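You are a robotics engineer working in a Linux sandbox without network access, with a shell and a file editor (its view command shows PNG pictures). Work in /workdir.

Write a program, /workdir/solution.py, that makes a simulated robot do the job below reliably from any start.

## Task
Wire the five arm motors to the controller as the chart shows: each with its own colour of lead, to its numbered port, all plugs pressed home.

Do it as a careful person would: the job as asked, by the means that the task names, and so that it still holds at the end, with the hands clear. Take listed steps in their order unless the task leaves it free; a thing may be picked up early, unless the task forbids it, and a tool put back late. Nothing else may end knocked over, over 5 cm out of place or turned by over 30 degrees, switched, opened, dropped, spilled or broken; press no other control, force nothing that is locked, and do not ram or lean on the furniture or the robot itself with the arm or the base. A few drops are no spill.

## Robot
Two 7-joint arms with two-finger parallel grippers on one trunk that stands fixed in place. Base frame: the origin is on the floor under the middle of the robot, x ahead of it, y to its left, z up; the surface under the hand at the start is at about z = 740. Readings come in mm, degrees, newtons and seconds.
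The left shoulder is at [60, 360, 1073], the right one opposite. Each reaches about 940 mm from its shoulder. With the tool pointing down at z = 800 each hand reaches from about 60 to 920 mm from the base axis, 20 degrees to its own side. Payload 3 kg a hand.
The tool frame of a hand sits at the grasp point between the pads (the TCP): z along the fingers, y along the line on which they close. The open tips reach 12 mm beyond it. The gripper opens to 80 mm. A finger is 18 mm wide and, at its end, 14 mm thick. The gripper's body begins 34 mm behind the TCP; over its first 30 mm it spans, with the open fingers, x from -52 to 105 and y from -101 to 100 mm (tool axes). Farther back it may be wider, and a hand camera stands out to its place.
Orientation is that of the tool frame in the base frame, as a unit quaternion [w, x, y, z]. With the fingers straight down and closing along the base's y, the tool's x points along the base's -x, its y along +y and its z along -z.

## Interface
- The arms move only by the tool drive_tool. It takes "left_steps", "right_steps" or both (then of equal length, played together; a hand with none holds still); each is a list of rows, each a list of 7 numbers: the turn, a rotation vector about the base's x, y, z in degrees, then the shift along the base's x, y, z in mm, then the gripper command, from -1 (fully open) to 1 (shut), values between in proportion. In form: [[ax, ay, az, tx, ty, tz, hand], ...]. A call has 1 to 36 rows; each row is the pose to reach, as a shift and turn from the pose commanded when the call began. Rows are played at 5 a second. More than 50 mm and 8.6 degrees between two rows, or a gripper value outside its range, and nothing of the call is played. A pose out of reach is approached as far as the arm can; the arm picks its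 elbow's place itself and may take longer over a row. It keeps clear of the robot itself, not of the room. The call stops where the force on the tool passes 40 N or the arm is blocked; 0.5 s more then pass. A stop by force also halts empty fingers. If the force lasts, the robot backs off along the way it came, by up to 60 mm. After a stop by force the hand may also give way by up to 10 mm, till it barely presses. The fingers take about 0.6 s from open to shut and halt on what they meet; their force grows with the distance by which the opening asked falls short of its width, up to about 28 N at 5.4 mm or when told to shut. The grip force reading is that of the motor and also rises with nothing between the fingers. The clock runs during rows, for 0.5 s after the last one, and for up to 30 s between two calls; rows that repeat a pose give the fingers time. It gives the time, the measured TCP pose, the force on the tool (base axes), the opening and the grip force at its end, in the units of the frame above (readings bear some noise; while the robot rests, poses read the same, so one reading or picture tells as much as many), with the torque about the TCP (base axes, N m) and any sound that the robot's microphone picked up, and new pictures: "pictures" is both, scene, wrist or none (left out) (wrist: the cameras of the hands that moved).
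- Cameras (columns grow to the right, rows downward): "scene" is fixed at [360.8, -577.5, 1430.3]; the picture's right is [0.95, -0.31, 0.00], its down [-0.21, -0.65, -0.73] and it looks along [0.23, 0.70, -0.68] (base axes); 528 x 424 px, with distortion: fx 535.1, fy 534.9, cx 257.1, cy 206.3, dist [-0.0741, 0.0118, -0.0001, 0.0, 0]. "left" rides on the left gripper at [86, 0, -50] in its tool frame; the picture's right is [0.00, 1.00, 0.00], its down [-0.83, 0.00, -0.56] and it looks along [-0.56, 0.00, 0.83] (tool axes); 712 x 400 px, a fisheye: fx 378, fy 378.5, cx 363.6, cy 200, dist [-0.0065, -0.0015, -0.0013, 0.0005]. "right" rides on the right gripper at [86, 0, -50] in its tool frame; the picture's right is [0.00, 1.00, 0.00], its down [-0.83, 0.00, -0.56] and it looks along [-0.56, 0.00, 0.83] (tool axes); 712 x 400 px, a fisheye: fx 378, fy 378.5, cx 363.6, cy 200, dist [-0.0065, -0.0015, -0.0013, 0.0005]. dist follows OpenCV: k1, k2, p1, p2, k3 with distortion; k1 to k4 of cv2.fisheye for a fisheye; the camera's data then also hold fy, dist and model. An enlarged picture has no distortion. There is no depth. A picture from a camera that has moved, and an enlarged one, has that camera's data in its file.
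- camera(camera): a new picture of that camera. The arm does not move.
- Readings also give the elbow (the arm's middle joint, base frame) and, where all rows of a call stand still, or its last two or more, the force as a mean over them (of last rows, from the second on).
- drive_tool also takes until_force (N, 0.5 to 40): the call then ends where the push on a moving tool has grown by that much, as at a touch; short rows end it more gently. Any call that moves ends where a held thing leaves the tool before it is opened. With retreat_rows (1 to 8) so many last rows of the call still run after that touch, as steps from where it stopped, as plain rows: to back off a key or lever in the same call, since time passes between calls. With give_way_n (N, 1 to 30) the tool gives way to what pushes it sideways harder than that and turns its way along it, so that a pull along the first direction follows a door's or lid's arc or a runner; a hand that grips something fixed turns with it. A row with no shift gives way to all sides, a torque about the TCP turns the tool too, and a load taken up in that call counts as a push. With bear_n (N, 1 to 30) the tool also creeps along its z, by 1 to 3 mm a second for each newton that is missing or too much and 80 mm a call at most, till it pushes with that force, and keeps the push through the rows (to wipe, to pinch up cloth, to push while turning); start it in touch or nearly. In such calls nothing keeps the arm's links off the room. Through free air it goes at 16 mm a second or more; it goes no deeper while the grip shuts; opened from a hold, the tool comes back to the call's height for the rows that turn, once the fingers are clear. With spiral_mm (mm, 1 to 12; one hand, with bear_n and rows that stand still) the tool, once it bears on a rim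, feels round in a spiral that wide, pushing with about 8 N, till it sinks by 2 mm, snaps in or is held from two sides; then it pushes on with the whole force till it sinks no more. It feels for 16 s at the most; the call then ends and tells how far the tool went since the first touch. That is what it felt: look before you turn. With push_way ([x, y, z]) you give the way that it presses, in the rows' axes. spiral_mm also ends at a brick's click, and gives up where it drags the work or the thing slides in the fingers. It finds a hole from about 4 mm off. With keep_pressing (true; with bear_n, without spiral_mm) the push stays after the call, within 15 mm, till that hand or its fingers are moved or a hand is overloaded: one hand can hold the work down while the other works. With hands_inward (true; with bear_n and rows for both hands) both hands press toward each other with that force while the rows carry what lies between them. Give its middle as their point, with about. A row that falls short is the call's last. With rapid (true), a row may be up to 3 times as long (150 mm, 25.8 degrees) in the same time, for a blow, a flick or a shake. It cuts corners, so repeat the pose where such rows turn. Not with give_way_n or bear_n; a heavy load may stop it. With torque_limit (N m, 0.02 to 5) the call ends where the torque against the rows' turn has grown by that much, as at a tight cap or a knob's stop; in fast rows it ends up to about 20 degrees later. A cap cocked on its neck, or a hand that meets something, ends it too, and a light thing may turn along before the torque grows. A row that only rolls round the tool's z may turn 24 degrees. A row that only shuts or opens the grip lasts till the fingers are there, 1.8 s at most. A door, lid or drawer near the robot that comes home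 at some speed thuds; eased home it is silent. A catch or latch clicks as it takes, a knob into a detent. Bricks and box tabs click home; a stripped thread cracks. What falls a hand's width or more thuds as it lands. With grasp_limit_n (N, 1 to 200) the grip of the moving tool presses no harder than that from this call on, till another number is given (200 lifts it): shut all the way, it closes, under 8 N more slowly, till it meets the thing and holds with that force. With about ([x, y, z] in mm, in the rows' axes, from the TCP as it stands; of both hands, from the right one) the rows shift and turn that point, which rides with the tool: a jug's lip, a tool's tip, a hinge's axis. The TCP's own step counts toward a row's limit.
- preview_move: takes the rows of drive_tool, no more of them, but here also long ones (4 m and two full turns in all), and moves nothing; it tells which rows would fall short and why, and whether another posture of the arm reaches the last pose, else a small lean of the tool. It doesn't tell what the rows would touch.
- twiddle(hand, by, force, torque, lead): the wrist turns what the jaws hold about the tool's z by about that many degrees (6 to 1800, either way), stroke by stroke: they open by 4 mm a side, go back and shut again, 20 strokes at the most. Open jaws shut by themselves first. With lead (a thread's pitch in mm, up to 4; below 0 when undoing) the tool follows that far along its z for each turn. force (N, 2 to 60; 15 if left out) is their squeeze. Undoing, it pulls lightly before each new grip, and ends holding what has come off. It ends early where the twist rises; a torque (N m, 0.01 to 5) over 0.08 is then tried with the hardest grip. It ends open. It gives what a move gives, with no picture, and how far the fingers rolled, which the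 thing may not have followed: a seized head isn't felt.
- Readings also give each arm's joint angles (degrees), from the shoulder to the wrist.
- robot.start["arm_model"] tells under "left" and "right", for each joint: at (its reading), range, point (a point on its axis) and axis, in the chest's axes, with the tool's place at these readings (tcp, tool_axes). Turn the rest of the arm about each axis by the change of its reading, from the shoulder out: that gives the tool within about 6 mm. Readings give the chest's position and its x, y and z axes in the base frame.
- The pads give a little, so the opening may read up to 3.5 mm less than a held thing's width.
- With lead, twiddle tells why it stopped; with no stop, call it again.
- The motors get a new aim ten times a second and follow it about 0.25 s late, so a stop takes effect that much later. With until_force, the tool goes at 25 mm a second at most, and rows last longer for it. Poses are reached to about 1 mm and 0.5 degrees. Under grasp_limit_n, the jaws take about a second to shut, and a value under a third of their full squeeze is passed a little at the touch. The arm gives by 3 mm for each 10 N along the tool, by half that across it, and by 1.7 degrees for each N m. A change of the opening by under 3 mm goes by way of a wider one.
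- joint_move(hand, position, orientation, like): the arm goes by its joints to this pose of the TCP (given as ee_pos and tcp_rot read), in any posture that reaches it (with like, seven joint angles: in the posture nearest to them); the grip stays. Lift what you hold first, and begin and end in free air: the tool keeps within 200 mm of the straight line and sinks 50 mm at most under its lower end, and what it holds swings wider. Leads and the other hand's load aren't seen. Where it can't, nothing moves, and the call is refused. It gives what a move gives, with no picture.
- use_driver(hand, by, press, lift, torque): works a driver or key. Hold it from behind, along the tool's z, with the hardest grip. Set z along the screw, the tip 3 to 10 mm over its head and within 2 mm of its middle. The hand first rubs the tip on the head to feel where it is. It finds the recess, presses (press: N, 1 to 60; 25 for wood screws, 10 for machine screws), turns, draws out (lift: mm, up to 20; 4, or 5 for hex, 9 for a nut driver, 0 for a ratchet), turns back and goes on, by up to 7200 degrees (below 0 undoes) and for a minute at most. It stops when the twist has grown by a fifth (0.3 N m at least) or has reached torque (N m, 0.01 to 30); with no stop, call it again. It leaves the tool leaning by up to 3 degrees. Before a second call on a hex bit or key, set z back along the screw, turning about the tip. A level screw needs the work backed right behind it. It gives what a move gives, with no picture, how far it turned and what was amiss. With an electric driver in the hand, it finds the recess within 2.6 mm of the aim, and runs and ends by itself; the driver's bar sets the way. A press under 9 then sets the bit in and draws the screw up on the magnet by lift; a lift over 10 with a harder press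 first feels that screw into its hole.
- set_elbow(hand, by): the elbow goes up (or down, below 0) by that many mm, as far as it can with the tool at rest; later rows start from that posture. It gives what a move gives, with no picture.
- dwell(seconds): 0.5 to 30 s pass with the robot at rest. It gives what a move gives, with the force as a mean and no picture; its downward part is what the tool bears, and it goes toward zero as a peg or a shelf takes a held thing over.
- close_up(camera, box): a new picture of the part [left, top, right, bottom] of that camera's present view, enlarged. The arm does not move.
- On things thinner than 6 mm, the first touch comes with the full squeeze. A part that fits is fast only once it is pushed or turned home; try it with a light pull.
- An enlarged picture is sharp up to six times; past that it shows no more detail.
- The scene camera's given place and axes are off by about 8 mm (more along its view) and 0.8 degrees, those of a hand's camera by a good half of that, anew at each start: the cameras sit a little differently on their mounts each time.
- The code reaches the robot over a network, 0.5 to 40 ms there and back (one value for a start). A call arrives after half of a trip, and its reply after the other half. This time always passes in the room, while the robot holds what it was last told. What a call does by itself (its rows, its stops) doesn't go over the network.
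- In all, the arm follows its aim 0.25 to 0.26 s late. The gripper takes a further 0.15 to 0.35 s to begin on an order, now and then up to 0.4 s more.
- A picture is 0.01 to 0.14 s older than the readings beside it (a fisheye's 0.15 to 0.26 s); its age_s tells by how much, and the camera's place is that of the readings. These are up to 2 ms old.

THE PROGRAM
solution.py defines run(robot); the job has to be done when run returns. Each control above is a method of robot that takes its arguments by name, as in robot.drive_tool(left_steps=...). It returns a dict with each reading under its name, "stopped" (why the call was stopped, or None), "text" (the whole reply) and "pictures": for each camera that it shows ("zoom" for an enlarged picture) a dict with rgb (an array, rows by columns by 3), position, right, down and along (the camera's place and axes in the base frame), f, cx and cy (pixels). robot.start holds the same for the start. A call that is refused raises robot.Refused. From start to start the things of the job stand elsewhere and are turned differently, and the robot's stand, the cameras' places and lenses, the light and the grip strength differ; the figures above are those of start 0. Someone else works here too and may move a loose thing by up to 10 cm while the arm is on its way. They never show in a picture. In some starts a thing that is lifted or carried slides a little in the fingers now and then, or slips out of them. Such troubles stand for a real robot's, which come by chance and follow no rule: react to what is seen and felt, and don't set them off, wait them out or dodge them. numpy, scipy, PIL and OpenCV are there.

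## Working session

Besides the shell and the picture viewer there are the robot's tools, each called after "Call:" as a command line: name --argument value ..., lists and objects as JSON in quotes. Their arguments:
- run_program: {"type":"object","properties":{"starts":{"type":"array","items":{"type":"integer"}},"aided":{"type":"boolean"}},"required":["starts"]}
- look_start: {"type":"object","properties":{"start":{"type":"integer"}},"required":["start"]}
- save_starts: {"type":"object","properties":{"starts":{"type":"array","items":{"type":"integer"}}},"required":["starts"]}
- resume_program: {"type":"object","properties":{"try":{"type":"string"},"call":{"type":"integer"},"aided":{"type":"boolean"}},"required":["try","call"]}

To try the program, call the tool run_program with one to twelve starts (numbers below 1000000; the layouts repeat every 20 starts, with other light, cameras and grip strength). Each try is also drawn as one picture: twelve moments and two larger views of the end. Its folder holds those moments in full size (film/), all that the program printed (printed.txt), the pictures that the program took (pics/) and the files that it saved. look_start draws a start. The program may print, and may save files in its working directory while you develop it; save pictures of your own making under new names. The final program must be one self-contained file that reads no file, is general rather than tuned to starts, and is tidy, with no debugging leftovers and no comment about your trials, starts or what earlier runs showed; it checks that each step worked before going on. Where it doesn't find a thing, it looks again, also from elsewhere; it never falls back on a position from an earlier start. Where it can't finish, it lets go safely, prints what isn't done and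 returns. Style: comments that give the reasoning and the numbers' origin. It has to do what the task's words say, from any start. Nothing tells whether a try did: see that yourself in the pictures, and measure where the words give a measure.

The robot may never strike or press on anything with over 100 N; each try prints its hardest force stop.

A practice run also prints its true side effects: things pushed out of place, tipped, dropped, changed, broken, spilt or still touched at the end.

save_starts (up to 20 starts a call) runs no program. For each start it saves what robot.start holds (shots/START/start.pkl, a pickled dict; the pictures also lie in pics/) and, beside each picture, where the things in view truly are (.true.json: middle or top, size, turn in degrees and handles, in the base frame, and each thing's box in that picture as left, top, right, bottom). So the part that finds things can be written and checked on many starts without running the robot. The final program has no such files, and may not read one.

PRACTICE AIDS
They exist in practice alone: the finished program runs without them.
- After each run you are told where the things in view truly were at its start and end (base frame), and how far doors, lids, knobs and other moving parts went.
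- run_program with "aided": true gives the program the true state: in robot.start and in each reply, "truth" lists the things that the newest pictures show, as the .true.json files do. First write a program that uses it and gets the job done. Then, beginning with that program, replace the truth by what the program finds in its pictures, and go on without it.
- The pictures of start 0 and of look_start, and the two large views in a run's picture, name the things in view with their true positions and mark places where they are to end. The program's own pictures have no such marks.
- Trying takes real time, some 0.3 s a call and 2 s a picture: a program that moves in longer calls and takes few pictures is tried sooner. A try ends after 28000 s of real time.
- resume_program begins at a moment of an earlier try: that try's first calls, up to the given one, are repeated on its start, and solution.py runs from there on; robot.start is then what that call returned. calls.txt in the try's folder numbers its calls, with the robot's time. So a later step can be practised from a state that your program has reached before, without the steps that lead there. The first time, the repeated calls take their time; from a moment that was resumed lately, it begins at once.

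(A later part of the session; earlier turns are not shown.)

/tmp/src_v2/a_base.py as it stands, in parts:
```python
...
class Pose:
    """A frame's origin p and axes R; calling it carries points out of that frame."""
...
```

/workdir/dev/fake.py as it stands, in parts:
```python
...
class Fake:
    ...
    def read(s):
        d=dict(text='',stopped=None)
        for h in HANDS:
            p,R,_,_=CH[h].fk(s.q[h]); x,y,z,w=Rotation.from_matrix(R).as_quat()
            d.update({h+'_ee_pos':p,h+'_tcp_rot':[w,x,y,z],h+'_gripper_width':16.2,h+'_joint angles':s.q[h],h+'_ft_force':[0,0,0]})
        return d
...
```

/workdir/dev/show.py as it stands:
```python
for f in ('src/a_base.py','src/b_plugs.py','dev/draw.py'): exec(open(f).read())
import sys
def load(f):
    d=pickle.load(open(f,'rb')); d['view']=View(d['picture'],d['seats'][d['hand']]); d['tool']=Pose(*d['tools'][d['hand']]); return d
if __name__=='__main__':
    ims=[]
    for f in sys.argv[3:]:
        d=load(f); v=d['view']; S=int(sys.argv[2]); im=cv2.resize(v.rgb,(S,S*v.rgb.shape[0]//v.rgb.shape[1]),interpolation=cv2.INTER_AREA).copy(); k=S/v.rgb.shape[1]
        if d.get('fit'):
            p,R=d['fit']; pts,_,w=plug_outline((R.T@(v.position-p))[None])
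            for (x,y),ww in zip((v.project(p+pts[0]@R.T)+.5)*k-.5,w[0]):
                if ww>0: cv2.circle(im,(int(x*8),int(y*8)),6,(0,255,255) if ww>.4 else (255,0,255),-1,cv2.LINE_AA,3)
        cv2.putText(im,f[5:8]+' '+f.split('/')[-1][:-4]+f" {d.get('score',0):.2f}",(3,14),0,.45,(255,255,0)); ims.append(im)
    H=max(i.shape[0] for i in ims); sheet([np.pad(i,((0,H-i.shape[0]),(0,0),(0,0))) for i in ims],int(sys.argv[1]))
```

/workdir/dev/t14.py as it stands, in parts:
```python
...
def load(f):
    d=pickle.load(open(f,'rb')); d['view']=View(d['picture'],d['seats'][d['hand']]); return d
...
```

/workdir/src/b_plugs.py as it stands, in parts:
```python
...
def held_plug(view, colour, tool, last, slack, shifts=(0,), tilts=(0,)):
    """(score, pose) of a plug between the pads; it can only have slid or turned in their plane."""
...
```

```bash
cd /workdir && sed -n 1,300p src/d_job.py
```

```text
# --------------------------------------------------------------------------------------- job

def grip(pitch, behind):
    """The tool in a plug's frame, for fingers at that pitch while the plug points down."""
    return Pose([0, 0, -behind], aim(0, 90).T @ aim(0, pitch))


# From the side the pads cover the body's front 8 mm, which leaves its rear half to the other
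# hand. Under a slant of 33 the camera would meet the table when the plug is set.
GRIPS = {'side': grip(0, -1).back(5.5), 'rear': grip(90, 23.5), 'slant': grip(40, 20)}


def hanging_grip(plug, kind):
    """The tool's pose for a side or slant grip, adapted to a plug that hangs crooked.

    A hand that points up has its wrist at the table. A steep one would push the cable away,
    and its forearm would meet the holder.
    """
    square = elevation(plug.R[:, 0])  # the pitch of a hand that meets the plug squarely
    if kind == 'side':
        return plug @ grip(np.clip(np.clip(square, -10, 25) - square, -15, 20), -1).back(5.5)
    return plug @ grip(np.clip(max(min(38 - square, 43), -10 - square), 38, 57), 20)


def flipped(plug):
    """The same plug, for both its faces are alike."""
    return plug @ Pose([0, 0, 0], turn(180 * UP))


def facing(plug, R):
    return plug if plug.R[:, 1] @ R[:, 1] > 0 else flipped(plug)


def hover(tool):
    """Where a hand takes its last look before it goes down to a pose."""
    return tool.back(40) + 50 * UP


def is_square(width):
    """A body that is square between the pads reads 16.1 to 16.8, one held by its corners 20."""
    return 15.3 < width < 17.5


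class Job:
    """What is known of the scene and of the grips, and the steps that wire a lead."""

    def __init__(self, robot):
        self.arms = Arms(robot)
        self.troubles = (Trouble, robot.Refused)
        self.board = self.chart = None
        self.motor = self.colour = self.port = None  # the present lead
        self.seated = set()  # names of the sockets whose plugs are home
        self.kind = dict.fromkeys(HANDS)  # of each hand's grip: None, 'any' or a name in GRIPS
        self.held = {}  # hand: its plug's pose in the tool's frame
        self.setbacks = 0  # with the present lead; each new attempt differs by it
        self.tried = []  # places where the fingers came down for the present lead

    # ---- the scene

    def pair(self, place, angle, pitch):
        """Mirrored poses for both hands in the board's frame; the numbers are the left hand's."""
        return {hand: self.board @ Pose(np.multiply(place, [1, side, 1]), aim(angle * side, pitch))
                for hand, side in SIDE.items()}

    def survey(self, attempt):
        """Find the board exactly, with it the cameras' seats, and return the chart's rows."""
        arms = self.arms
        if attempt:
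            arms.go({hand: Pose([500 + 40 * attempt, 200 * SIDE[hand], 1100], aim(0, 90))
                     for hand in HANDS})
        self.board = find_board([arms.look(hand) for hand in HANDS])
        pictures, chart_pictures = [], []
        # Three attitudes tell all axes of a seat apart; the slanting one also faces the chart.
        for place, angle, pitch in (([20, 135, 150], 0, 90), ([-90, 140, 223], 0, 55),
                                    ([55, 100, 160], -90, 90)):
            arms.go(self.pair(place + attempt * np.array([-10, 8, 10]), angle, pitch))
            for hand in HANDS:
                view = arms.zoom(hand, self.board([55, 50 * SIDE[hand], 0]), 150)
                pictures.append((hand, view.picture))
                if pitch < 90:
                    chart_pictures.append((hand, arms.look(hand).picture))
        self.board, arms.seats = calibrate(self.board, pictures)
        views = [View(picture, arms.seats[hand]) for hand, picture in chart_pictures]
        self.chart = find_chart(views, self.board)
        return read_chart(views, self.chart)

    def socket(self, name):
        """The pose of a plug that is home in that socket."""
        return self.board @ Pose(SOCKETS[name], aim(0, 90))

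    def solid(self, points):
        """How deep points lie in the board, seated plugs, the chart's stand or a side wall."""
        local = self.board.inverse()(points)
        plugs = [(SOCKETS[name] - [8, 10, 0], SOCKETS[name] + [8, 10, 45]) for name in self.seated]
        return np.max([depth_in(local, *box) for box in (MOTOR_ROW, CONTROLLER, *plugs)]
                      + [chart_depth(points, self.chart), abs(local[..., 1]) - 480], 0)

    def parked(self, hand, look=0):
        """High up, looking down beside the board, on it, in front of it or farther out."""
        places = [50, 300, 290], [70, 170, 290], [-130, 200, 270], [0, 390, 290]
        return self.pair(places[look], -90, 90)[hand]

    def station(self, height):
        """Where leads change hands: over free table in front of the board."""
        return np.array([min(self.board.p[0] - 130, 480), 0, height])

    def port_hands(self):
        """The hands that reach the present port while the other one reaches the motor."""
        def spare(hand, other):
            motor = self.socket(self.motor)
            # By the arm model, a wrist cannot bend up to the slant within 255 of its shoulder's y.
            return min(reach_left(hand, self.socket(self.port) @ GRIPS['rear']),
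                       reach_left(other, motor @ GRIPS['slant']),
                       360 - SIDE[other] * motor.p[1] - 255)

        enough = min(15, max(spare(*pair) for pair in OTHER.items()))
        return [hand for hand in HANDS if spare(hand, OTHER[hand]) >= enough]

    # ---- grips

    def close(self, hand, kind, plug):
        """Grip a plug; to lift it, any hold on its body will do."""
        width = self.arms.jaws(hand, 0)
        if not (10 < width < 30 if kind == 'any' else is_square(width)):
            raise Trouble(f'the jaws came to {width} mm')
        self.kind[hand] = kind
        # The pads centre the plug and turn it parallel to themselves.
        seen = self.arms.pose(hand).inverse() @ plug
        nose = unit(seen.R[:, 2] * [1, 0, 1])
        self.held[hand] = Pose(seen.p * [1, 0, 1],
                               np.column_stack([np.cross([0, 1, 0], nose), [0, 1, 0], nose]))

    def release(self, hand, opening):
        self.kind[hand] = None
        self.arms.jaws(hand, opening)

    def plug(self, hand):
        return self.arms.pose(hand) @ self.held[hand]

    def check_hold(self, hand, from_aside=False):
        """Measure the plug in the hand; a grip that is no longer fit for its use counts as 'any'.

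        A hand's own camera lies in the plane of its pads, where it can mistake a lean by 10,
        enough to jam the plug. The other hand's camera, looking from aside, shows it well.
        """
        tool, kind = self.arms.pose(hand), self.kind[hand]

        def measure(eye, *search):
            view = self.arms.zoom(eye, self.plug(hand)(MIDDLE), 34)
            score, plug = held_plug(view, self.colour, tool, self.held[hand], *search)
            if score > 0.35:  # the cable may cover half of the outline
                self.held[hand] = tool.inverse() @ plug
            return score > 0.35

        if from_aside:
            seen = measure(OTHER[hand], [6, 0.8, 6, 1.5, 10, 1.5], (-4, 0, 4), (-12, 0, 12))
            seen |= measure(hand, [0.7, 1, 0.4, 2, 0.7, 2])
        else:
            seen = measure(hand, [6, 1, 6, 2, 8, 2], (-4, 0, 4))
        actual = self.held[hand].inverse()
        tilt = rotvec(actual.R @ GRIPS[kind].R.T)[1]
        tips = actual(hand_points(17)[0])[:, 2].max()
        # The fingers must leave room for the other hand's or clear the socket, and the camera
        # must clear the table.
        if not {'side': seen and abs(tilt) < 25 and -6 < actual.p[2] < 7,
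                'rear': tips < -1.5 and abs(tilt) < 18,
                'slant': seen and tips < -1.5 and -7 < tilt < 20}[kind]:
            self.kind[hand] = 'any'
            raise Trouble(f'the {kind} grip is not true')

    # ---- from the table

    def plugs_seen(self, view, around, radius, colours):
        """[(score, pose)] of these colours' plugs on the table, or dropped on the board."""
        span = np.arange(-radius, radius)
        height = self.board.p[2] - BOARD_HEIGHT + 6  # of a lying body's middle
        surface = grid(around[0] + span, around[1] + span, [height])[:, :, 0]
        if self.setbacks:
            local = self.board.inverse()(surface)
            on_top = (depth_in(local, *MOTOR_ROW) > 0) | (depth_in(local, *CONTROLLER) > 0)
            surface[on_top, 2] += BOARD_HEIGHT
        sight = np.linspace(surface[::5, ::5], view.position, 40)
        hidden = cv2.resize(self.solid(sight).max(0), surface.shape[:2]) > 2
        hidden |= view.project(surface)[..., 1] > 310  # below that row are the fingers
        surface[hidden] = np.nan
        return [sighting for colour in colours
                for sighting in lying_plugs(view, colour, surface, self.setbacks > 0)]

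    def times_tried(self, place):
        return sum(np.linalg.norm((place - other)[:2]) < 15 for other in self.tried)

    def plan_pick(self, hands, sightings, neighbours=()):
        """The best (hand, opening, landing pose, gripping pose, plug) to take a plug from above.

        Where a neighbour leaves no room for a finger, the fingers land ahead of the nose and
        slide back along the plug, which pushes the neighbour off.
        """
        plugs = []
        for score, plug in sorted(sightings, key=lambda sighting: -sighting[0]):
            if all(np.linalg.norm(plug(MIDDLE) - other(MIDDLE)) > 12 for _, other in plugs):
                plugs.append((score, plug))
        port_hands, plans = self.port_hands(), []
        # A skewed plug turns into line as the jaws shut, but a square grip is surer.
        ways = [(skew, 0) for skew in (0, 15, -15, 30, -30, 40, -40)] + [(0, 36)]
        for hand, (score, plug), flip, (skew, slide), pitch in itertools.product(
                hands, plugs, (0, 180), ways, (90, 80, 70, 62, 105, 120)):
            opening, ahead = 28 + abs(skew) / 8, azimuth(plug.R[:, 2])
            fingers, bulk = hand_points(opening)
            R = aim(ahead + flip + skew, pitch)
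            tool = Pose(plug(MIDDLE) - 6 * R[:, 2], R)
            tool += (plug(MIDDLE)[2] - 3 - tool(fingers)[:, 2].min()) * UP  # tips 3 over the table
            landing = tool + slide * heading(ahead)
            reach = min(reach_left(hand, pose) for pose in (tool, landing, hover(landing)))
            if reach <= 3:
                continue
            room = -self.solid(np.r_[tool(bulk), landing(bulk), landing(fingers)]).max()
            if room < 4:
                continue
            gaps = [-depth_in(other.inverse()(landing(fingers)), [-7, -9, -26], [7, 9, 4]).max()
                    for _, other in [*plugs, *neighbours] if other is not plug]
            # Doubt and tight places weigh most, then an odd grip, then wasted motion.
            risk = (10 * max(1 - score, 0) + 4 * self.times_tried(landing.p)
                    + 1.5 * (4 - min([4, *gaps])) + max(15 - room, 0) / 2 + max(25 - reach, 0) / 4)
            oddness = abs(skew) / 15 + abs(pitch - 85) / 30 + slide / 8
            now = self.arms.pose(hand)
            motion = (2 * (hand not in port_hands) + np.hypot(*(tool.p - now.p)[:2]) / 60
                      + abs(wrap(azimuth(R[:, 1]) - azimuth(now.R[:, 1]))) / 90)
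            plans.append((risk + oddness + motion, hand, opening, landing, tool, plug))
        if not plans:
            raise Trouble('no plug of it is in sight and in reach')
        return min(plans, key=lambda plan: plan[0])[1:]

    def find_lead(self):
        """Sightings of the present lead's plugs, from as many places as it takes."""
        arms, sightings = self.arms, []
        arms.opening = dict.fromkeys(HANDS, 50)
        for look in range(4):
            arms.go({hand: self.parked(hand, look) for hand in HANDS})
            arms.untwist()
            for hand in HANDS:
                middle = self.board([30, 130 * SIDE[hand], 0])
                sightings += self.plugs_seen(arms.look(hand), middle, 350, [self.colour])
            # White print on black can pass for a plug with its boot, up to a score of 1.
            if any(score > 1 and not self.times_tried(plug(MIDDLE)) for score, plug in sightings):
                break
        return sightings

    def pick(self):
        """Lift the lead by one plug."""
        arms = self.arms
        hand, _, landing, tool, plug = self.plan_pick(HANDS, self.find_lead())
        try:
            # The lead may be moved by 100 meanwhile: go down only on what a near view confirms.
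            for _ in range(4):
                near = hover(landing)
                above = max(near.p[2] + 70, self.board.p[2] + 150)  # over all cables
                legs = [{hand: pose + max(above - pose.p[2], 0) * UP}
                        for pose in (arms.pose(hand), near)]
                arms.go(*legs, {hand: near, OTHER[hand]: self.parked(OTHER[hand])})
                view = arms.look(hand)
                _, opening, landing, tool, plug = self.plan_pick(
                    [hand], self.plugs_seen(view, plug(MIDDLE), 130, [self.colour]),
                    self.plugs_seen(view, plug(MIDDLE), 80, set(COLOURS) - {self.colour}))
                shift, angle = arms.miss(hand, hover(landing))
                if shift < 25 and angle < 35:
                    break
            else:
                raise Trouble('it does not lie still')
        finally:
            self.tried.append(landing.p)
        arms.opening[hand] = opening
        arms.go({hand: landing.back(55)}, {hand: landing.back(22)}, step=20, rest=0)
        arms.settle(hand, landing.back(22), 1.3)
        arms.creep(hand, landing)
        if np.any(landing.p != tool.p):
            arms.creep(hand, tool)
        self.close(hand, 'any', facing(plug, tool.R))

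    def raised(self, hand):
        """Legs that lift a lead within the arm's reach and bring it forward past the board."""
        tool = self.arms.pose(hand)
        if tool.p[2] > 1000:
            return []
        R = aim(azimuth(tool.R[:, 1]) - 90, 80)
        # At 1140 the lead's free end, up to 290 lower, is well over the board.
        return [{hand: tool.back(50)}] + [{hand: Pose([min(tool.p[0], x), tool.p[1], 1140], R)}
                                          for x in (600, self.station(0)[0] + 30)]

    def trail(self, hand, R):
        """Where the lead's free end hangs, from a hand with these axes.

        The cable is stiff, so its end hangs aside, the way it leaves the hand. A plug held from
        behind sends it out past the palm, on the camera's side.
        """
        if self.held[hand].R[2, 2] > 0.85:
            return 35 * unit(R[:, 0] * [1, 1, 0]) - 208 * UP
        rear = -R @ self.held[hand].R[:, 2]
        return 62 * unit(rear * [1, 1, 0]) - (253 - 35 * rear[2]) * UP
```

```bash
cd /workdir && sed -n 300,600p src/d_job.py; cat build.py; cat dev/slip.py; cat /tmp/plan.py; cat /tmp/a3.py
```

```text
        return 62 * unit(rear * [1, 1, 0]) - (253 - 35 * rear[2]) * UP

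    def put_down(self, hand):
        """Lay the lead out in front of the board."""
        R = aim(inward(hand), 80)
        # Dragged farther than it is lowered, the cable cannot curl up. Dragged away from the
        # side where it leaves, it cannot wind round a finger.
        way = np.sign(self.trail(hand, R)[1]) * heading(90)
        high, low = Pose(self.station(1040) + 170 * way, R), Pose(self.station(780) - 130 * way, R)
        self.arms.go(*self.raised(hand), {hand: high}, {hand: low}, step=30)
        self.release(hand, 50)
        self.arms.go({hand: low + 40 * (UP - way)}, {hand: low + 200 * UP})

    # ---- from hand to hand

    def take(self, hand, kind):
        """Grip the plug that hangs from the other hand."""
        arms, holder = self.arms, OTHER[hand]
        # The forearm of a slanting hand rises toward the holder, unless the lead hangs high.
        place, bearing = ((self.station(990), inward(hand)) if kind == 'side' else
                          ([440, 90 * SIDE[holder], 1190], -76 * SIDE[hand]))
        spot = Pose(place, aim(bearing, 90))
        # A cable keeps some of a sharp bend, so the holder leans the way that lowers its root.
        R = aim(inward(holder) + (0, 25, -25)[self.setbacks % 3],
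                100 if self.held[holder].R[0, 2] > 0.7 else 70)
        arms.opening[hand] = 54
        arms.go(*self.raised(holder),
                {holder: Pose(spot.p - self.trail(holder, R), R),
                 hand: (spot @ grip(20, 10)).back(140)}, rest=8, gentle=True)
        arms.untwist()
        plug = self.line_up(hand, kind, spot, bearing)
        tool = hanging_grip(plug, kind)
        arms.go({hand: tool.back(30)}, {hand: tool}, step=12, rest=0)
        arms.settle(hand, tool, 1.5)
        self.close(hand, kind, plug)

    def line_up(self, hand, kind, spot, bearing):
        """The hanging plug's pose, once it rests near the spot and faces the hand close by."""
        arms, holder = self.arms, OTHER[hand]

        def twist(plug):
            return wrap(bearing - azimuth(hanging_grip(plug, kind).R[:, 2]))

        def carry(plug):
            """The holder's motion that brings the plug to the spot and faces it to the taker."""
            return Pose(spot.p, turn(twist(plug) * UP)) @ Pose(-plug.p)

        def awkward(plug):
            """What the holder lacks in reach and the taker has too much or too little in pitch."""
            pitch = -elevation(hanging_grip(plug, kind).R[:, 2])
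            return (max(15 - reach_left(holder, carry(plug) @ arms.pose(holder)), 0)
                    + 4 * max(-12 - pitch, 0, pitch - (30 if kind == 'side' else 44))
                    + abs(twist(plug)) / 60)

        # After a move the hanging end swings or creeps for 4 to 8 s, so two looks have to agree:
        # within 3, or at last within what the 18 wide pads forgive.
        plug, near = spot, False
        for look in range(12):
            last, guess = plug, plug if near else spot
            view = arms.zoom(hand, guess(MIDDLE), 55 if near else 100)
            score, plug = hanging_plug(view, self.colour, guess)
            if score < 0.5 or elevation(plug.R[:, 2]) > -12:
                raise Trouble('no plug is seen hanging')
            shift = np.linalg.norm(plug(MIDDLE) - last(MIDDLE))
            if shift > 12 and not near:
                continue
            plug = min(plug, flipped(plug), key=awkward)
            if awkward(plug) > 22:
                raise Trouble('the plug hangs too crooked')
            # The taker itself follows a twist of up to 17.
            if abs(twist(plug)) > 17 or np.linalg.norm(plug.p - spot.p) > 50:
                lift, plug = carry(plug) @ arms.pose(holder), carry(plug) @ plug
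                # A cable at rest may not pass on a mere turn, but it follows a light tug.
                arms.go({holder: lift + 15 * UP, hand: hanging_grip(plug, kind).back(65)},
                        {holder: lift}, step=25, rest=8, gentle=True)
            elif near and shift < max(3, look / 2):
                return plug
            else:
                arms.go({hand: hanging_grip(plug, kind).back(50)}, step=25)
            near = True
        raise Trouble('the hanging plug does not come square and to rest')

    def swap(self, hand):
        """Leave the lead to the other hand alone. Side by side, they bend the cable least."""
        other, side = OTHER[hand], SIDE[hand]
        self.arms.go({other: Pose(self.station(1100) - [0, 50 * side, 0], aim(inward(other), 90)),
                      hand: Pose(self.station(1120) + [0, 110 * side, 0], aim(inward(hand), 55))},
                     step=30)
        self.kind[other] = 'any'
        self.release(hand, 40)
        self.arms.untwist()

    def hand_over(self, hand):
        """Let the first plug go, and grip from behind the one that the other hand has taken."""
        arms, giver = self.arms, OTHER[hand]
        offer = Pose(self.station(1040), aim(inward(giver), 35))
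        # Here the cable is slack, and the plug that is let go swings down clear of the giver.
        beside = Pose(offer.p + [0, 110 * SIDE[hand], 140], aim(inward(hand), 70))
        arms.go({giver: offer, hand: beside}, step=30)
        self.release(hand, 40)
        self.check_hold(giver)
        plug = facing(self.plug(giver), arms.pose(hand).R)
        tool = plug @ GRIPS['rear']
        arms.go({hand: tool.back(70)}, {hand: tool.back(15)}, step=25, rest=0)
        arms.creep(hand, tool)
        self.close(hand, 'rear', plug)
        self.release(giver, 56)  # wider than the other hand's fingers are outside (45)
        arms.go({giver: offer.back(30)}, {giver: offer.back(60), hand: tool.back(80)}, rest=0)
        arms.untwist()

    # ---- into the sockets

    def over(self, hand, name, height):
        """The hand's pose that has its plug's nose that high over a socket."""
        return (self.socket(name) + (NOSE + height) * UP) @ self.held[hand].inverse()

    def insert(self, hand, name):
        """Press the plug in until it snaps; where it lands on the rim, feel for the opening."""
        arms = self.arms
        for spiral in (5, 9):
            arms.go(*[{hand: self.over(hand, name, height)} for height in (10, 4)], step=10, rest=0)
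            arms.settle(hand, self.over(hand, name, 4), 0.7)
            # The catch takes over 10 N, for which the arm gives by 3 mm and more.
            arms.sounds.clear()
            arms.go({hand: self.over(hand, name, -NOSE - 7)}, step=2, rest=1, until_force=17)
            if not arms.sounds:
                arms.drive({hand: np.zeros((2, 6))},
                           bear_n=18, spiral_mm=spiral, push_way=[0, 0, -1])
            if arms.sounds[-1:] == ['snap']:
                # Take the load off (5 N for each mm), so that the fingers do not jump as they open.
                arms.go({hand: arms.pose(hand) + 0.2 * arms.force(hand)[2] * UP}, rest=0)
                self.seated.add(name)
                self.release(hand, 30)
                return
            arms.go({hand: arms.pose(hand) + 18 * UP}, step=10)
            self.check_hold(hand)
        self.kind[hand] = 'any'
        raise Trouble(f'the plug did not snap into {name}')

    def set_port(self, hand):
        """Bring both plugs down together, 160 to 190 apart, so that the cable stays slack."""
        arms, other = self.arms, OTHER[hand]
        self.check_hold(other)
        tool = self.over(hand, self.port, 14)
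        # The motor hand waits in front of the motors, turned so that the hands stay 35 apart.
        R, side = aim(-65 * SIDE[other], 35), SIDE[other]
        arms.go({hand: tool + [-50, 0, 245], other: Pose(tool.p + [-190, 60 * side, 135], R)},
                {hand: tool + 115 * UP, other: Pose(tool.p + [-155, 85 * side, 110], R)}, step=35)
        self.check_hold(hand, from_aside=True)  # up here no cable of another lead is in the way
        tool = self.over(hand, self.port, 14)
        arms.go({hand: tool, other: Pose(tool.p + [-155, 65 * side, 33], R)}, step=35)
        self.insert(hand, self.port)

    def set_motor(self, hand):
        """The port hand measures the other's grip, then clears away while that swings round."""
        arms, other, side = self.arms, OTHER[hand], SIDE[hand]
        wait = arms.pose(hand) + 17 * UP
        # This puts the camera 260 from the plug, 45 to the side of its face.
        eye = Pose(wait.p - 160 * heading(70 * side) + 80 * UP, aim(70 * side, 55))
        arms.go({other: arms.pose(other) + [-20, 0, 150]},
                {other: Pose(eye.p + [60, -30 * side, 60], aim(50 * side, 75)), hand: wait},
                {other: eye})
        self.check_hold(hand, from_aside=True)
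        # Kept steep, the wrist has the range for the swing.
        steep = Pose(wait.p + [-5, -30 * side, 0], aim(-40 * side, 72))
        over = self.over(hand, self.motor, 22)
        arms.go({other: eye + [40, -100 * side, 80]}, {other: self.parked(other), hand: steep},
                {hand: Pose(over.p + [-30, 0, 25], aim(0, 65))}, {hand: over})
        self.insert(hand, self.motor)
        away = arms.pose(hand).back(60)
        arms.go({hand: away}, {hand: Pose(away.p + 130 * UP, aim(0, 75))})

    def unplug(self, name):
        """A lead with one loose end is taken up again by the end whose place is known."""
        arms, tool = self.arms, self.socket(name) @ GRIPS['rear']
        port_hands = self.port_hands()
        hand = max(HANDS, key=lambda hand: min(reach_left(hand, tool), 15) + (hand in port_hands))
        arms.opening[hand] = 34
        arms.go({hand: tool + [-40, 0, 200], OTHER[hand]: self.parked(OTHER[hand])},
                {hand: tool.back(70)}, {hand: tool.back(20)}, step=30)
        arms.creep(hand, tool)
        self.seated.remove(name)
        self.close(hand, 'rear', self.socket(name))
        arms.go({hand: tool.back(25)}, step=3)

    # ---- the order of things

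    def step(self):
        """Do the next thing for the present lead, going by what the hands hold."""
        holder = {kind: hand for hand, kind in self.kind.items() if kind}
        ends, port_hands = self.seated & {self.motor, self.port}, self.port_hands()
        if ends and 'slant' in holder:
            self.set_motor(holder['slant'])
        elif ends:
            self.unplug(ends.pop())
        elif 'slant' in holder:
            self.set_port(holder['rear'])
        elif 'side' in holder and OTHER[holder['side']] in port_hands:
            self.hand_over(OTHER[holder['side']])
        elif 'side' in holder:
            self.swap(OTHER[holder['side']])
        elif holder.get('rear') in port_hands:
            self.take(OTHER[holder['rear']], 'slant')
        elif holder:
            self.take(OTHER[holder.popitem()[1]], 'side')
        else:
            self.pick()

    def regroup(self, afresh):
        """After a trouble: keep one grip at most (afresh: none), and park the empty hands."""
        arms = self.arms
        holders = sorted((hand for hand in HANDS if self.kind[hand] and arms.width(hand) > 1.2),
                         key=lambda hand: arms.pose(hand).R[2, 2])  # the steeper hand is kept
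        if self.seated & {self.motor, self.port}:
            holders = []
        # An end that is let go must swing down clear of the board.
        if len(holders) == 2 and arms.pose(holders[0]).p[2] < 950:
            arms.go({hand: arms.pose(hand) + [-110, 0, 150] for hand in HANDS}, step=30)
        arms.untwist()
        for hand in sorted(set(HANDS) - set(holders[:1]), key=lambda hand: arms.pose(hand).p[2]):
            self.release(hand, 34)
            tool = arms.pose(hand)
            # Low down the way out leads up. High up it is level, as the other hand may be above.
            away = Pose([*tool.back(60).p[:2], max(tool.p[2], 950)], tool.R)
            arms.go({hand: tool.back(60 if tool.p[2] < 900 else 10)}, {hand: away},
                    {hand: self.parked(hand)}, step=30)
        for hand in holders[:1]:
            if self.kind[hand] != 'rear' or not is_square(arms.width(hand)):
                self.kind[hand] = 'any'
            if afresh:
                self.put_down(hand)

    def wire(self, row):
        """Work on one lead until both its plugs are home, or nine setbacks have come."""
        self.motor, self.colour, self.port = row
        self.setbacks, self.tried, mended = 0, [], 0
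        while not self.seated >= {self.motor, self.port} or mended < self.setbacks:
            try:
                if mended < self.setbacks:
                    # A grip that has led to three troubles is given up for a new one.
                    self.regroup(afresh=self.setbacks % 3 == 0 or self.setbacks > 9)
                    mended = self.setbacks
                    if self.setbacks >= 9:
                        return
                else:
                    self.step()
            except self.troubles as trouble:
                print(f'{self.colour} lead: {trouble}')
                self.setbacks += 1
                if self.setbacks > 12:  # not even the way back to rest works
                    raise

    def inspect(self, rows):
        """Strike from the plugs that were heard to snap in each one that is now seen not home."""
        arms = self.arms
        arms.opening = dict.fromkeys(HANDS, 80)
        unsure = {name: colour for motor, colour, port in rows
                  for name in self.seated & {motor, port}}
        for look in (0, 1):
            arms.go({hand: self.parked(hand, look) for hand in HANDS})
            for hand, name in itertools.product(HANDS, sorted(unsure)):
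                home = self.socket(name)
                if name in unsure and (look or SOCKETS[name][1] * SIDE[hand] >= 0):
                    verdict = is_home(arms.zoom(hand, home(MIDDLE), 45), unsure[name], home)
                    if verdict is not None:
                        del unsure[name]
                    if verdict is False:
                        self.seated.remove(name)
            if not unsure:
                break


def run(robot):
    job = Job(robot)
    for attempt in range(4):
        try:
            rows = job.survey(attempt)
            break
        except job.troubles as trouble:
            print(f'Looking again: {trouble}')
    else:
        print('Not done: no motor is wired, for the board or the chart could not be made out.')
        return
    # Long runs come first: they lie flat, while the slack of short ones stands in the way.
    rows.sort(key=lambda row: -np.linalg.norm(SOCKETS[row[0]] - SOCKETS[row[2]]))
    try:
        for _ in range(3):
            for row in rows:
                job.wire(row)
            job.inspect(rows)
            if len(job.seated) == len(SOCKETS):
                break
    except job.troubles as trouble:
        print(f'Giving up: {trouble}')
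        robot.drive_tool(**{hand + '_steps': [[0] * 6 + [0]] for hand in HANDS})
    for motor, colour, port in rows:
        done = job.seated >= {motor, port}
        print(f"{'Done' if done else 'Not done'}: {motor} by the {colour} lead to port {port}")
"""build.py [final] [assist] [state=path] [stop=expr] [extra=file]"""
import sys, base64, re
args = dict(a.split('=', 1) if '=' in a else (a, 1) for a in sys.argv[1:])
text = ''.join(open('src/' + f).read() for f in ('a_base.py', 'b_plugs.py', 'c_arms.py', 'd_job.py'))
if 'final' not in args:
    st = args.get('state')
    text += f"\nASSIST = {'assist' in args}\nSTOP = {args.get('stop')!r}\nONLY = {args.get('only')!r}\nCALL0 = {int(re.findall(r'state_([0-9]+)', st)[0]) if st else 0}\n"
    text += f"STATE = {base64.b64encode(open(st, 'rb').read()) if st else None!r}\n" + open('dev/hooks.py').read()
    if 'extra' in args: text += open(args['extra']).read()
compile(text, 'solution.py', 'exec')
open('solution.py', 'w').write(text)

# drops a plug unknown to the program: PLANS[parity] = [(colour, phase, nth drive in it, kind of grip, share of rows)]
_D.phase, _D.count, _D.done = None, 0, set()
def _phase(name):
    f = getattr(Job, name)
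    def g(self, hand, *a):
        _D.phase, _D.count = name + ''.join(a), 0
        try: return f(self, hand, *a)
        finally: _D.phase = None
    setattr(Job, name, g)
for _n in ('take', 'hand_over', 'set_port', 'set_motor'): _phase(_n)
_drive = Arms.drive
def drive(self, rows, **options):
    job = _D.job; _D.count += 1
    for plan in PLANS[int(job.board is not None and CHOOSE(job))]:
        colour, phase, nth, kind, share = plan
        if (colour, phase, nth) == (job.colour, _D.phase, _D.count) and plan not in _D.done:
            _D.done.add(plan); hand = [h for h in HANDS if job.kind[h] == kind][0]
            _drive(self, {h: r[:max(1, int(len(r) * share))] for h, r in rows.items()}, **options)
            _log('SLIP', plan, hand, self.pose(hand).p, show=True)
            self.robot.drive_tool(**{hand + '_steps': [[0] * 6 + [0.1]] * 3})
            self.robot.drive_tool(**{hand + '_steps': [[0] * 6 + [1]] * 1})
            _drive(self, {hand: np.zeros((1, 6))})
            return 'the held thing left the tool'
    return _drive(self, rows, **options)
Arms.drive = drive

CHOOSE = lambda job: job.board.p[1] > 20
PLANS = [[('yellow', 'takeside', 1, 'any', .5), ('green', 'set_port', 2, 'slant', .7), ('red', 'set_motor', 2, 'slant', .6), ('blue', 'takeslant', 1, 'rear', .7)],
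         [('yellow', 'set_port', 2, 'rear', .7), ('green', 'set_motor', 1, 'slant', .8), ('white', 'hand_over', 3, 'side', .3), ('blue', 'set_port', 1, 'rear', .8)]]
exec(open("/tmp/a1.py").read().rsplit("if __name__",1)[0].replace("np.arange(0, 40, 3)","np.arange(5, 40, 3)"))
R={}
for f in sorted(sum([glob.glob(f'runs/0{k}_*/*_held_*.pkl') for k in (29,30,32,35)],[])):
    d=load(f); last=Pose(*d['last']); kind=d['kind'][d['hand']]
    if kind!='side': continue
    for name,search in (('old',([6, 1, 6, 2, 8, 2], (-4, 0, 4))),('new',([6, 1, 6, 2, 8, 2], (-4, 0, 4),(-12,0,12)))):
        sc,q=held_plug(d['view'],d['colour'],d['tool'],last,*search)
        Ts=[t for t in d['truth'] if t['name']==d['colour']+' plug']
        T=min(Ts,key=lambda t:np.linalg.norm(q.p-t['centre'])) if Ts else None
        tl=np.degrees(np.arccos(-q.R[2,2]))
        R.setdefault(name,[]).append((sc,d['score'],f[5:],np.linalg.norm(q([0,0,-8])-T['centre']) if T else -1,tl-T.get('tilt',0) if T else 0))
for k,v in R.items():
    v.sort(); print(k,len(v),'err',np.percentile([x[3] for x in v],[50,90,100]),'tilt',np.percentile([abs(x[4]) for x in v],[50,90,100]))
    for x in v[:4]: print('   %.2f (was %.2f) %s err %.1f tilt %.1f'%x)
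```

```bash
cd /workdir && export OMP_NUM_THREADS=1 OPENBLAS_NUM_THREADS=1 && cat /tmp/a1.py && cat > /tmp/a4.py <<'EOF'
exec(open("/tmp/a1.py").read().rsplit("if __name__",1)[0].replace("np.arange(0, 40, 3)","np.arange(5, 40, 3)"))
R=[]
for f in sorted(sum([glob.glob(f'runs/0{k}_*/*_held_*.pkl') for k in (29,30,32,33,34,35)],[])):
    d=load(f); last=Pose(*d['last']); kind=d['kind'][d['hand']]
    if kind!='side': continue
    out=[]
    for name,search in (('old',([6, 1, 6, 2, 8, 2], (-4, 0, 4))),('new',([6, 1, 6, 2, 8, 2], (-4, 0, 4),(-12,12)))):
        sc,q=held_plug(d['view'],d['colour'],d['tool'],last,*search)
        Ts=[t for t in (d['truth'] or []) if t['name']==d['colour']+' plug']
        T=min(Ts,key=lambda t:np.linalg.norm(q.p-t['centre'])) if Ts else None
        tl=np.degrees(np.arccos(-q.R[2,2]))
        out+= [sc, tl, tl-T.get('tilt',0) if T else np.nan]
    print(f[5:].ljust(50),' old %.2f tilt %5.1f err %5.1f | new %.2f tilt %5.1f err %5.1f'%tuple(out), '  gain %.2f'%(out[3]-out[0]))
EOF
python3 /tmp/a4.py
```

```text
import sys
sys.argv=sys.argv[:1]
exec(open('dev/show.py').read().split("if __name__")[0])
OTHER={'left':'right','right':'left'}
def mk(view,tool,box):
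    def shows(points):
        ways = np.multiply.outer(np.arange(0, 40, 3), unit(view.position - points))
        sight = tool.inverse()(points + ways)
        sight[..., 1] = abs(sight[..., 1])
        return ((depth_in(sight, *box).max(0) < 0) & np.isfinite(view.sample(view.rgb[..., 0], points)))
    return shows
def draw(d,q,shows,S=400,text=''):
    v=d['view']; im=cv2.resize(v.rgb,(S,S),interpolation=cv2.INTER_AREA).copy(); k=S/v.rgb.shape[1]
    pts,_,w=plug_outline((q.R.T@(v.position-q.p))[None]); W=q(pts); s=shows(W)[0]
    for (x,y),ww,ss in zip((v.project(W[0])+.5)*k-.5,w[0],s):
        if ww>0: cv2.circle(im,(int(x*8),int(y*8)),10,(255,0,0) if not ss else (0,255,255) if ww>.4 else (255,0,255),-1,cv2.LINE_AA,3)
    cv2.putText(im,text,(3,14),0,.45,(255,255,0)); return im
if __name__=='__main__':
    ims=[]
    for f in sorted(glob.glob('runs/032_*/*_aside_*.pkl')):
        d=load(f); tool=Pose(*d['tools'][OTHER[d['hand']]])
        ims.append(draw(d,Pose(*d['fit']),mk(d['view'],tool,([-11,7,-99],[11,25,13])),text=f[5:]))
    sheet(ims,4)
029_start53/047_held_yellow.pkl                     old 0.87 tilt  37.1 err   0.1 | new 0.84 tilt  37.7 err   0.7   gain -0.03
029_start53/113_held_green.pkl                      old 0.83 tilt  35.6 err  -0.4 | new 0.77 tilt  39.5 err   3.5   gain -0.06
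029_start53/171_held_white.pkl                      old 0.86 tilt  35.6 err  -0.4 | new 0.76 tilt  39.0 err   3.0   gain -0.10
029_start53/226_held_red.pkl                        old 0.83 tilt  34.9 err  -0.1 | new 0.70 tilt  23.7 err -11.3   gain -0.13
029_start53/280_held_blue.pkl                       old 0.87 tilt  35.5 err  -2.5 | new 0.73 tilt  44.2 err   6.2   gain -0.14
029_start59/051_held_yellow.pkl                     old 0.86 tilt  36.8 err  -0.2 | new 0.72 tilt  24.4 err -12.6   gain -0.14
029_start59/114_held_green.pkl                      old 0.84 tilt  35.0 err  -0.0 | new 0.81 tilt  38.9 err   3.9   gain -0.04
029_start59/192_held_white.pkl                      old 0.88 tilt  35.2 err   0.2 | new 0.78 tilt  24.1 err -10.9   gain -0.10
029_start59/253_held_red.pkl                        old 0.86 tilt  35.7 err  -0.3 | new 0.75 tilt  24.4 err -11.6   gain -0.11
029_start59/310_held_blue.pkl                       old 0.78 tilt  36.0 err  -1.0 | new 0.83 tilt  24.7 err -12.3   gain 0.04
030_start67/035_held_yellow.pkl                     old 0.70 tilt  34.3 err  10.3 | new 0.75 tilt  23.7 err  -0.3   gain 0.05
030_start67/088_held_green.pkl                      old 0.85 tilt  35.9 err  -0.1 | new 0.82 tilt  36.1 err   0.1   gain -0.03
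030_start67/153_held_white.pkl                      old 0.80 tilt  35.6 err   0.6 | new 0.75 tilt  24.5 err -10.5   gain -0.05
030_start67/208_held_red.pkl                        old 0.85 tilt  37.5 err   0.5 | new 0.84 tilt  37.7 err   0.7   gain -0.01
030_start67/267_held_blue.pkl                       old 0.76 tilt  36.0 err  -0.0 | new 0.79 tilt  24.1 err -11.9   gain 0.03
030_start78/046_held_yellow.pkl                     old 0.78 tilt  35.9 err  -1.1 | new 0.79 tilt  23.7 err -13.3   gain 0.01
030_start78/097_held_green.pkl                      old 0.78 tilt  34.5 err  -0.5 | new 0.77 tilt  23.1 err -11.9   gain -0.01
030_start78/152_held_white.pkl                      old 0.84 tilt  34.7 err  -0.3 | new 0.75 tilt  45.5 err  10.5   gain -0.08
030_start78/214_held_red.pkl                        old 0.78 tilt  35.5 err  -0.5 | new 0.78 tilt  23.3 err -12.7   gain 0.01
030_start78/269_held_blue.pkl                       old 0.78 tilt  35.9 err  -1.1 | new 0.67 tilt  24.5 err -12.5   gain -0.10
032_start64/053_held_white.pkl                      old 0.77 tilt  35.0 err  -1.0 | new 0.78 tilt  24.1 err -11.9   gain 0.01
032_start64/110_held_blue.pkl                       old 0.77 tilt  34.2 err  -2.8 | new 0.73 tilt  23.4 err -13.6   gain -0.04
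032_start71/049_held_white.pkl                      old 0.79 tilt  34.9 err  -1.1 | new 0.83 tilt  44.1 err   8.1   gain 0.05
032_start71/108_held_blue.pkl                       old 0.77 tilt  35.5 err  -0.5 | new 0.80 tilt  23.6 err -12.4   gain 0.03
033_start86/036_held_yellow.pkl                     old 0.84 tilt  35.7 err   nan | new 0.80 tilt  44.2 err   nan   gain -0.04
033_start86/099_held_green.pkl                      old 0.77 tilt  36.0 err   nan | new 0.75 tilt  23.9 err   nan   gain -0.02
033_start86/169_held_white.pkl                      old 0.79 tilt  33.9 err   nan | new 0.79 tilt  23.2 err   nan   gain 0.01
033_start86/225_held_red.pkl                        old 0.84 tilt  37.0 err   nan | new 0.73 tilt  24.7 err   nan   gain -0.11
033_start86/281_held_blue.pkl                       old 0.79 tilt  33.8 err   nan | new 0.78 tilt  24.7 err   nan   gain -0.01
033_start99/055_held_yellow.pkl                     old 0.80 tilt  36.8 err   nan | new 0.65 tilt  39.8 err   nan   gain -0.15
033_start99/115_held_green.pkl                      old 0.79 tilt  35.1 err   nan | new 0.67 tilt  38.8 err   nan   gain -0.12
033_start99/179_held_white.pkl                      old 0.84 tilt  36.1 err   nan | new 0.77 tilt  39.5 err   nan   gain -0.06
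033_start99/236_held_red.pkl                        old 0.82 tilt  36.2 err   nan | new 0.79 tilt  36.8 err   nan   gain -0.03
033_start99/300_held_blue.pkl                       old 0.77 tilt  35.5 err   nan | new 0.72 tilt  23.5 err   nan   gain -0.04
034_start103/036_held_yellow.pkl                    old 0.87 tilt  36.1 err   nan | new 0.81 tilt  47.1 err   nan   gain -0.05
034_start103/100_held_green.pkl                     old 0.82 tilt  37.6 err   nan | new 0.81 tilt  37.5 err   nan   gain -0.01
034_start103/177_held_white.pkl                     old 0.79 tilt  35.3 err   nan | new 0.79 tilt  23.7 err   nan   gain 0.00
034_start103/239_held_red.pkl                       old 0.80 tilt  37.0 err   nan | new 0.79 tilt  37.2 err   nan   gain -0.01
034_start103/295_held_blue.pkl                      old 0.90 tilt  35.4 err   nan | new 0.77 tilt  44.0 err   nan   gain -0.12
034_start105/058_held_yellow.pkl                    old 0.77 tilt  35.6 err   nan | new 0.73 tilt  25.2 err   nan   gain -0.05
034_start105/117_held_green.pkl                     old 0.76 tilt  35.8 err   nan | new 0.61 tilt  43.1 err   nan   gain -0.15
034_start105/180_held_white.pkl                     old 0.78 tilt  35.5 err   nan | new 0.69 tilt  24.2 err   nan   gain -0.09
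034_start105/243_held_red.pkl                       old 0.77 tilt  36.2 err   nan | new 0.76 tilt  23.8 err   nan   gain -0.01
034_start105/305_held_blue.pkl                      old 0.91 tilt  36.2 err   nan | new 0.76 tilt  43.5 err   nan   gain -0.15
034_start108/040_held_yellow.pkl                    old 0.83 tilt  37.6 err   nan | new 0.84 tilt  38.1 err   nan   gain 0.01
034_start108/104_held_green.pkl                     old 0.85 tilt  36.7 err   nan | new 0.73 tilt  23.1 err   nan   gain -0.13
034_start108/184_held_white.pkl                     old 0.83 tilt  35.9 err   nan | new 0.76 tilt  39.3 err   nan   gain -0.07
034_start108/246_held_red.pkl                       old 0.82 tilt  35.6 err   nan | new 0.80 tilt  35.9 err   nan   gain -0.03
034_start108/303_held_blue.pkl                      old 0.84 tilt  37.2 err   nan | new 0.82 tilt  37.8 err   nan   gain -0.02
034_start109/075_held_yellow.pkl                    old 0.86 tilt  37.7 err   nan | new 0.72 tilt  40.2 err   nan   gain -0.14
034_start109/131_held_green.pkl                     old 0.83 tilt  35.7 err   nan | new 0.75 tilt  39.3 err   nan   gain -0.08
034_start109/188_held_white.pkl                     old 0.90 tilt  35.7 err   nan | new 0.83 tilt  39.7 err   nan   gain -0.06
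034_start109/246_held_red.pkl                       old 0.83 tilt  35.8 err   nan | new 0.79 tilt  39.3 err   nan   gain -0.05
034_start109/309_held_blue.pkl                      old 0.85 tilt  38.2 err   nan | new 0.84 tilt  38.0 err   nan   gain -0.01
035_start101/063_held_yellow.pkl                    old 0.50 tilt  34.9 err  10.9 | new 0.75 tilt  23.7 err  -0.3   gain 0.25
035_start101/121_held_green.pkl                     old 0.84 tilt  35.4 err   0.4 | new 0.75 tilt  38.7 err   3.7   gain -0.09
035_start101/211_held_white.pkl                     old 0.85 tilt  36.0 err  -0.0 | new 0.77 tilt  39.2 err   3.2   gain -0.08
035_start101/264_held_red.pkl                       old 0.78 tilt  35.9 err  -0.1 | new 0.72 tilt  23.6 err -12.4   gain -0.06
035_start101/449_held_blue.pkl                      old 0.73 tilt  35.5 err  -1.5 | new 0.67 tilt  24.1 err -12.9   gain -0.06
035_start101/491_held_blue.pkl                      old 0.80 tilt  49.3 err   0.3 | new 0.68 tilt  37.8 err -11.2   gain -0.12
035_start101/539_held_blue.pkl                      old 0.76 tilt  34.9 err  -4.1 | new 0.69 tilt  23.4 err -15.6   gain -0.07
035_start102/051_held_yellow.pkl                    old 0.87 tilt  37.6 err  -0.4 | new 0.73 tilt  24.5 err -13.5   gain -0.15
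035_start102/086_held_yellow.pkl                    old 0.88 tilt  37.7 err  -0.3 | new 0.86 tilt  37.9 err  -0.1   gain -0.01
035_start102/146_held_green.pkl                     old 0.83 tilt  37.1 err   0.1 | new 0.79 tilt  37.8 err   0.8   gain -0.04
035_start102/235_held_white.pkl                     old 0.88 tilt  36.3 err   0.3 | new 0.78 tilt  39.9 err   3.9   gain -0.10
035_start102/449_held_red.pkl                       old 0.84 tilt  35.3 err   0.3 | new 0.72 tilt  23.8 err -11.2   gain -0.12
035_start102/502_held_blue.pkl                      old 0.85 tilt  36.5 err   0.5 | new 0.80 tilt  37.2 err   1.2   gain -0.04
035_start102/541_held_blue.pkl                      old 0.86 tilt  37.3 err   0.3 | new 0.84 tilt  37.8 err   0.8   gain -0.01
```

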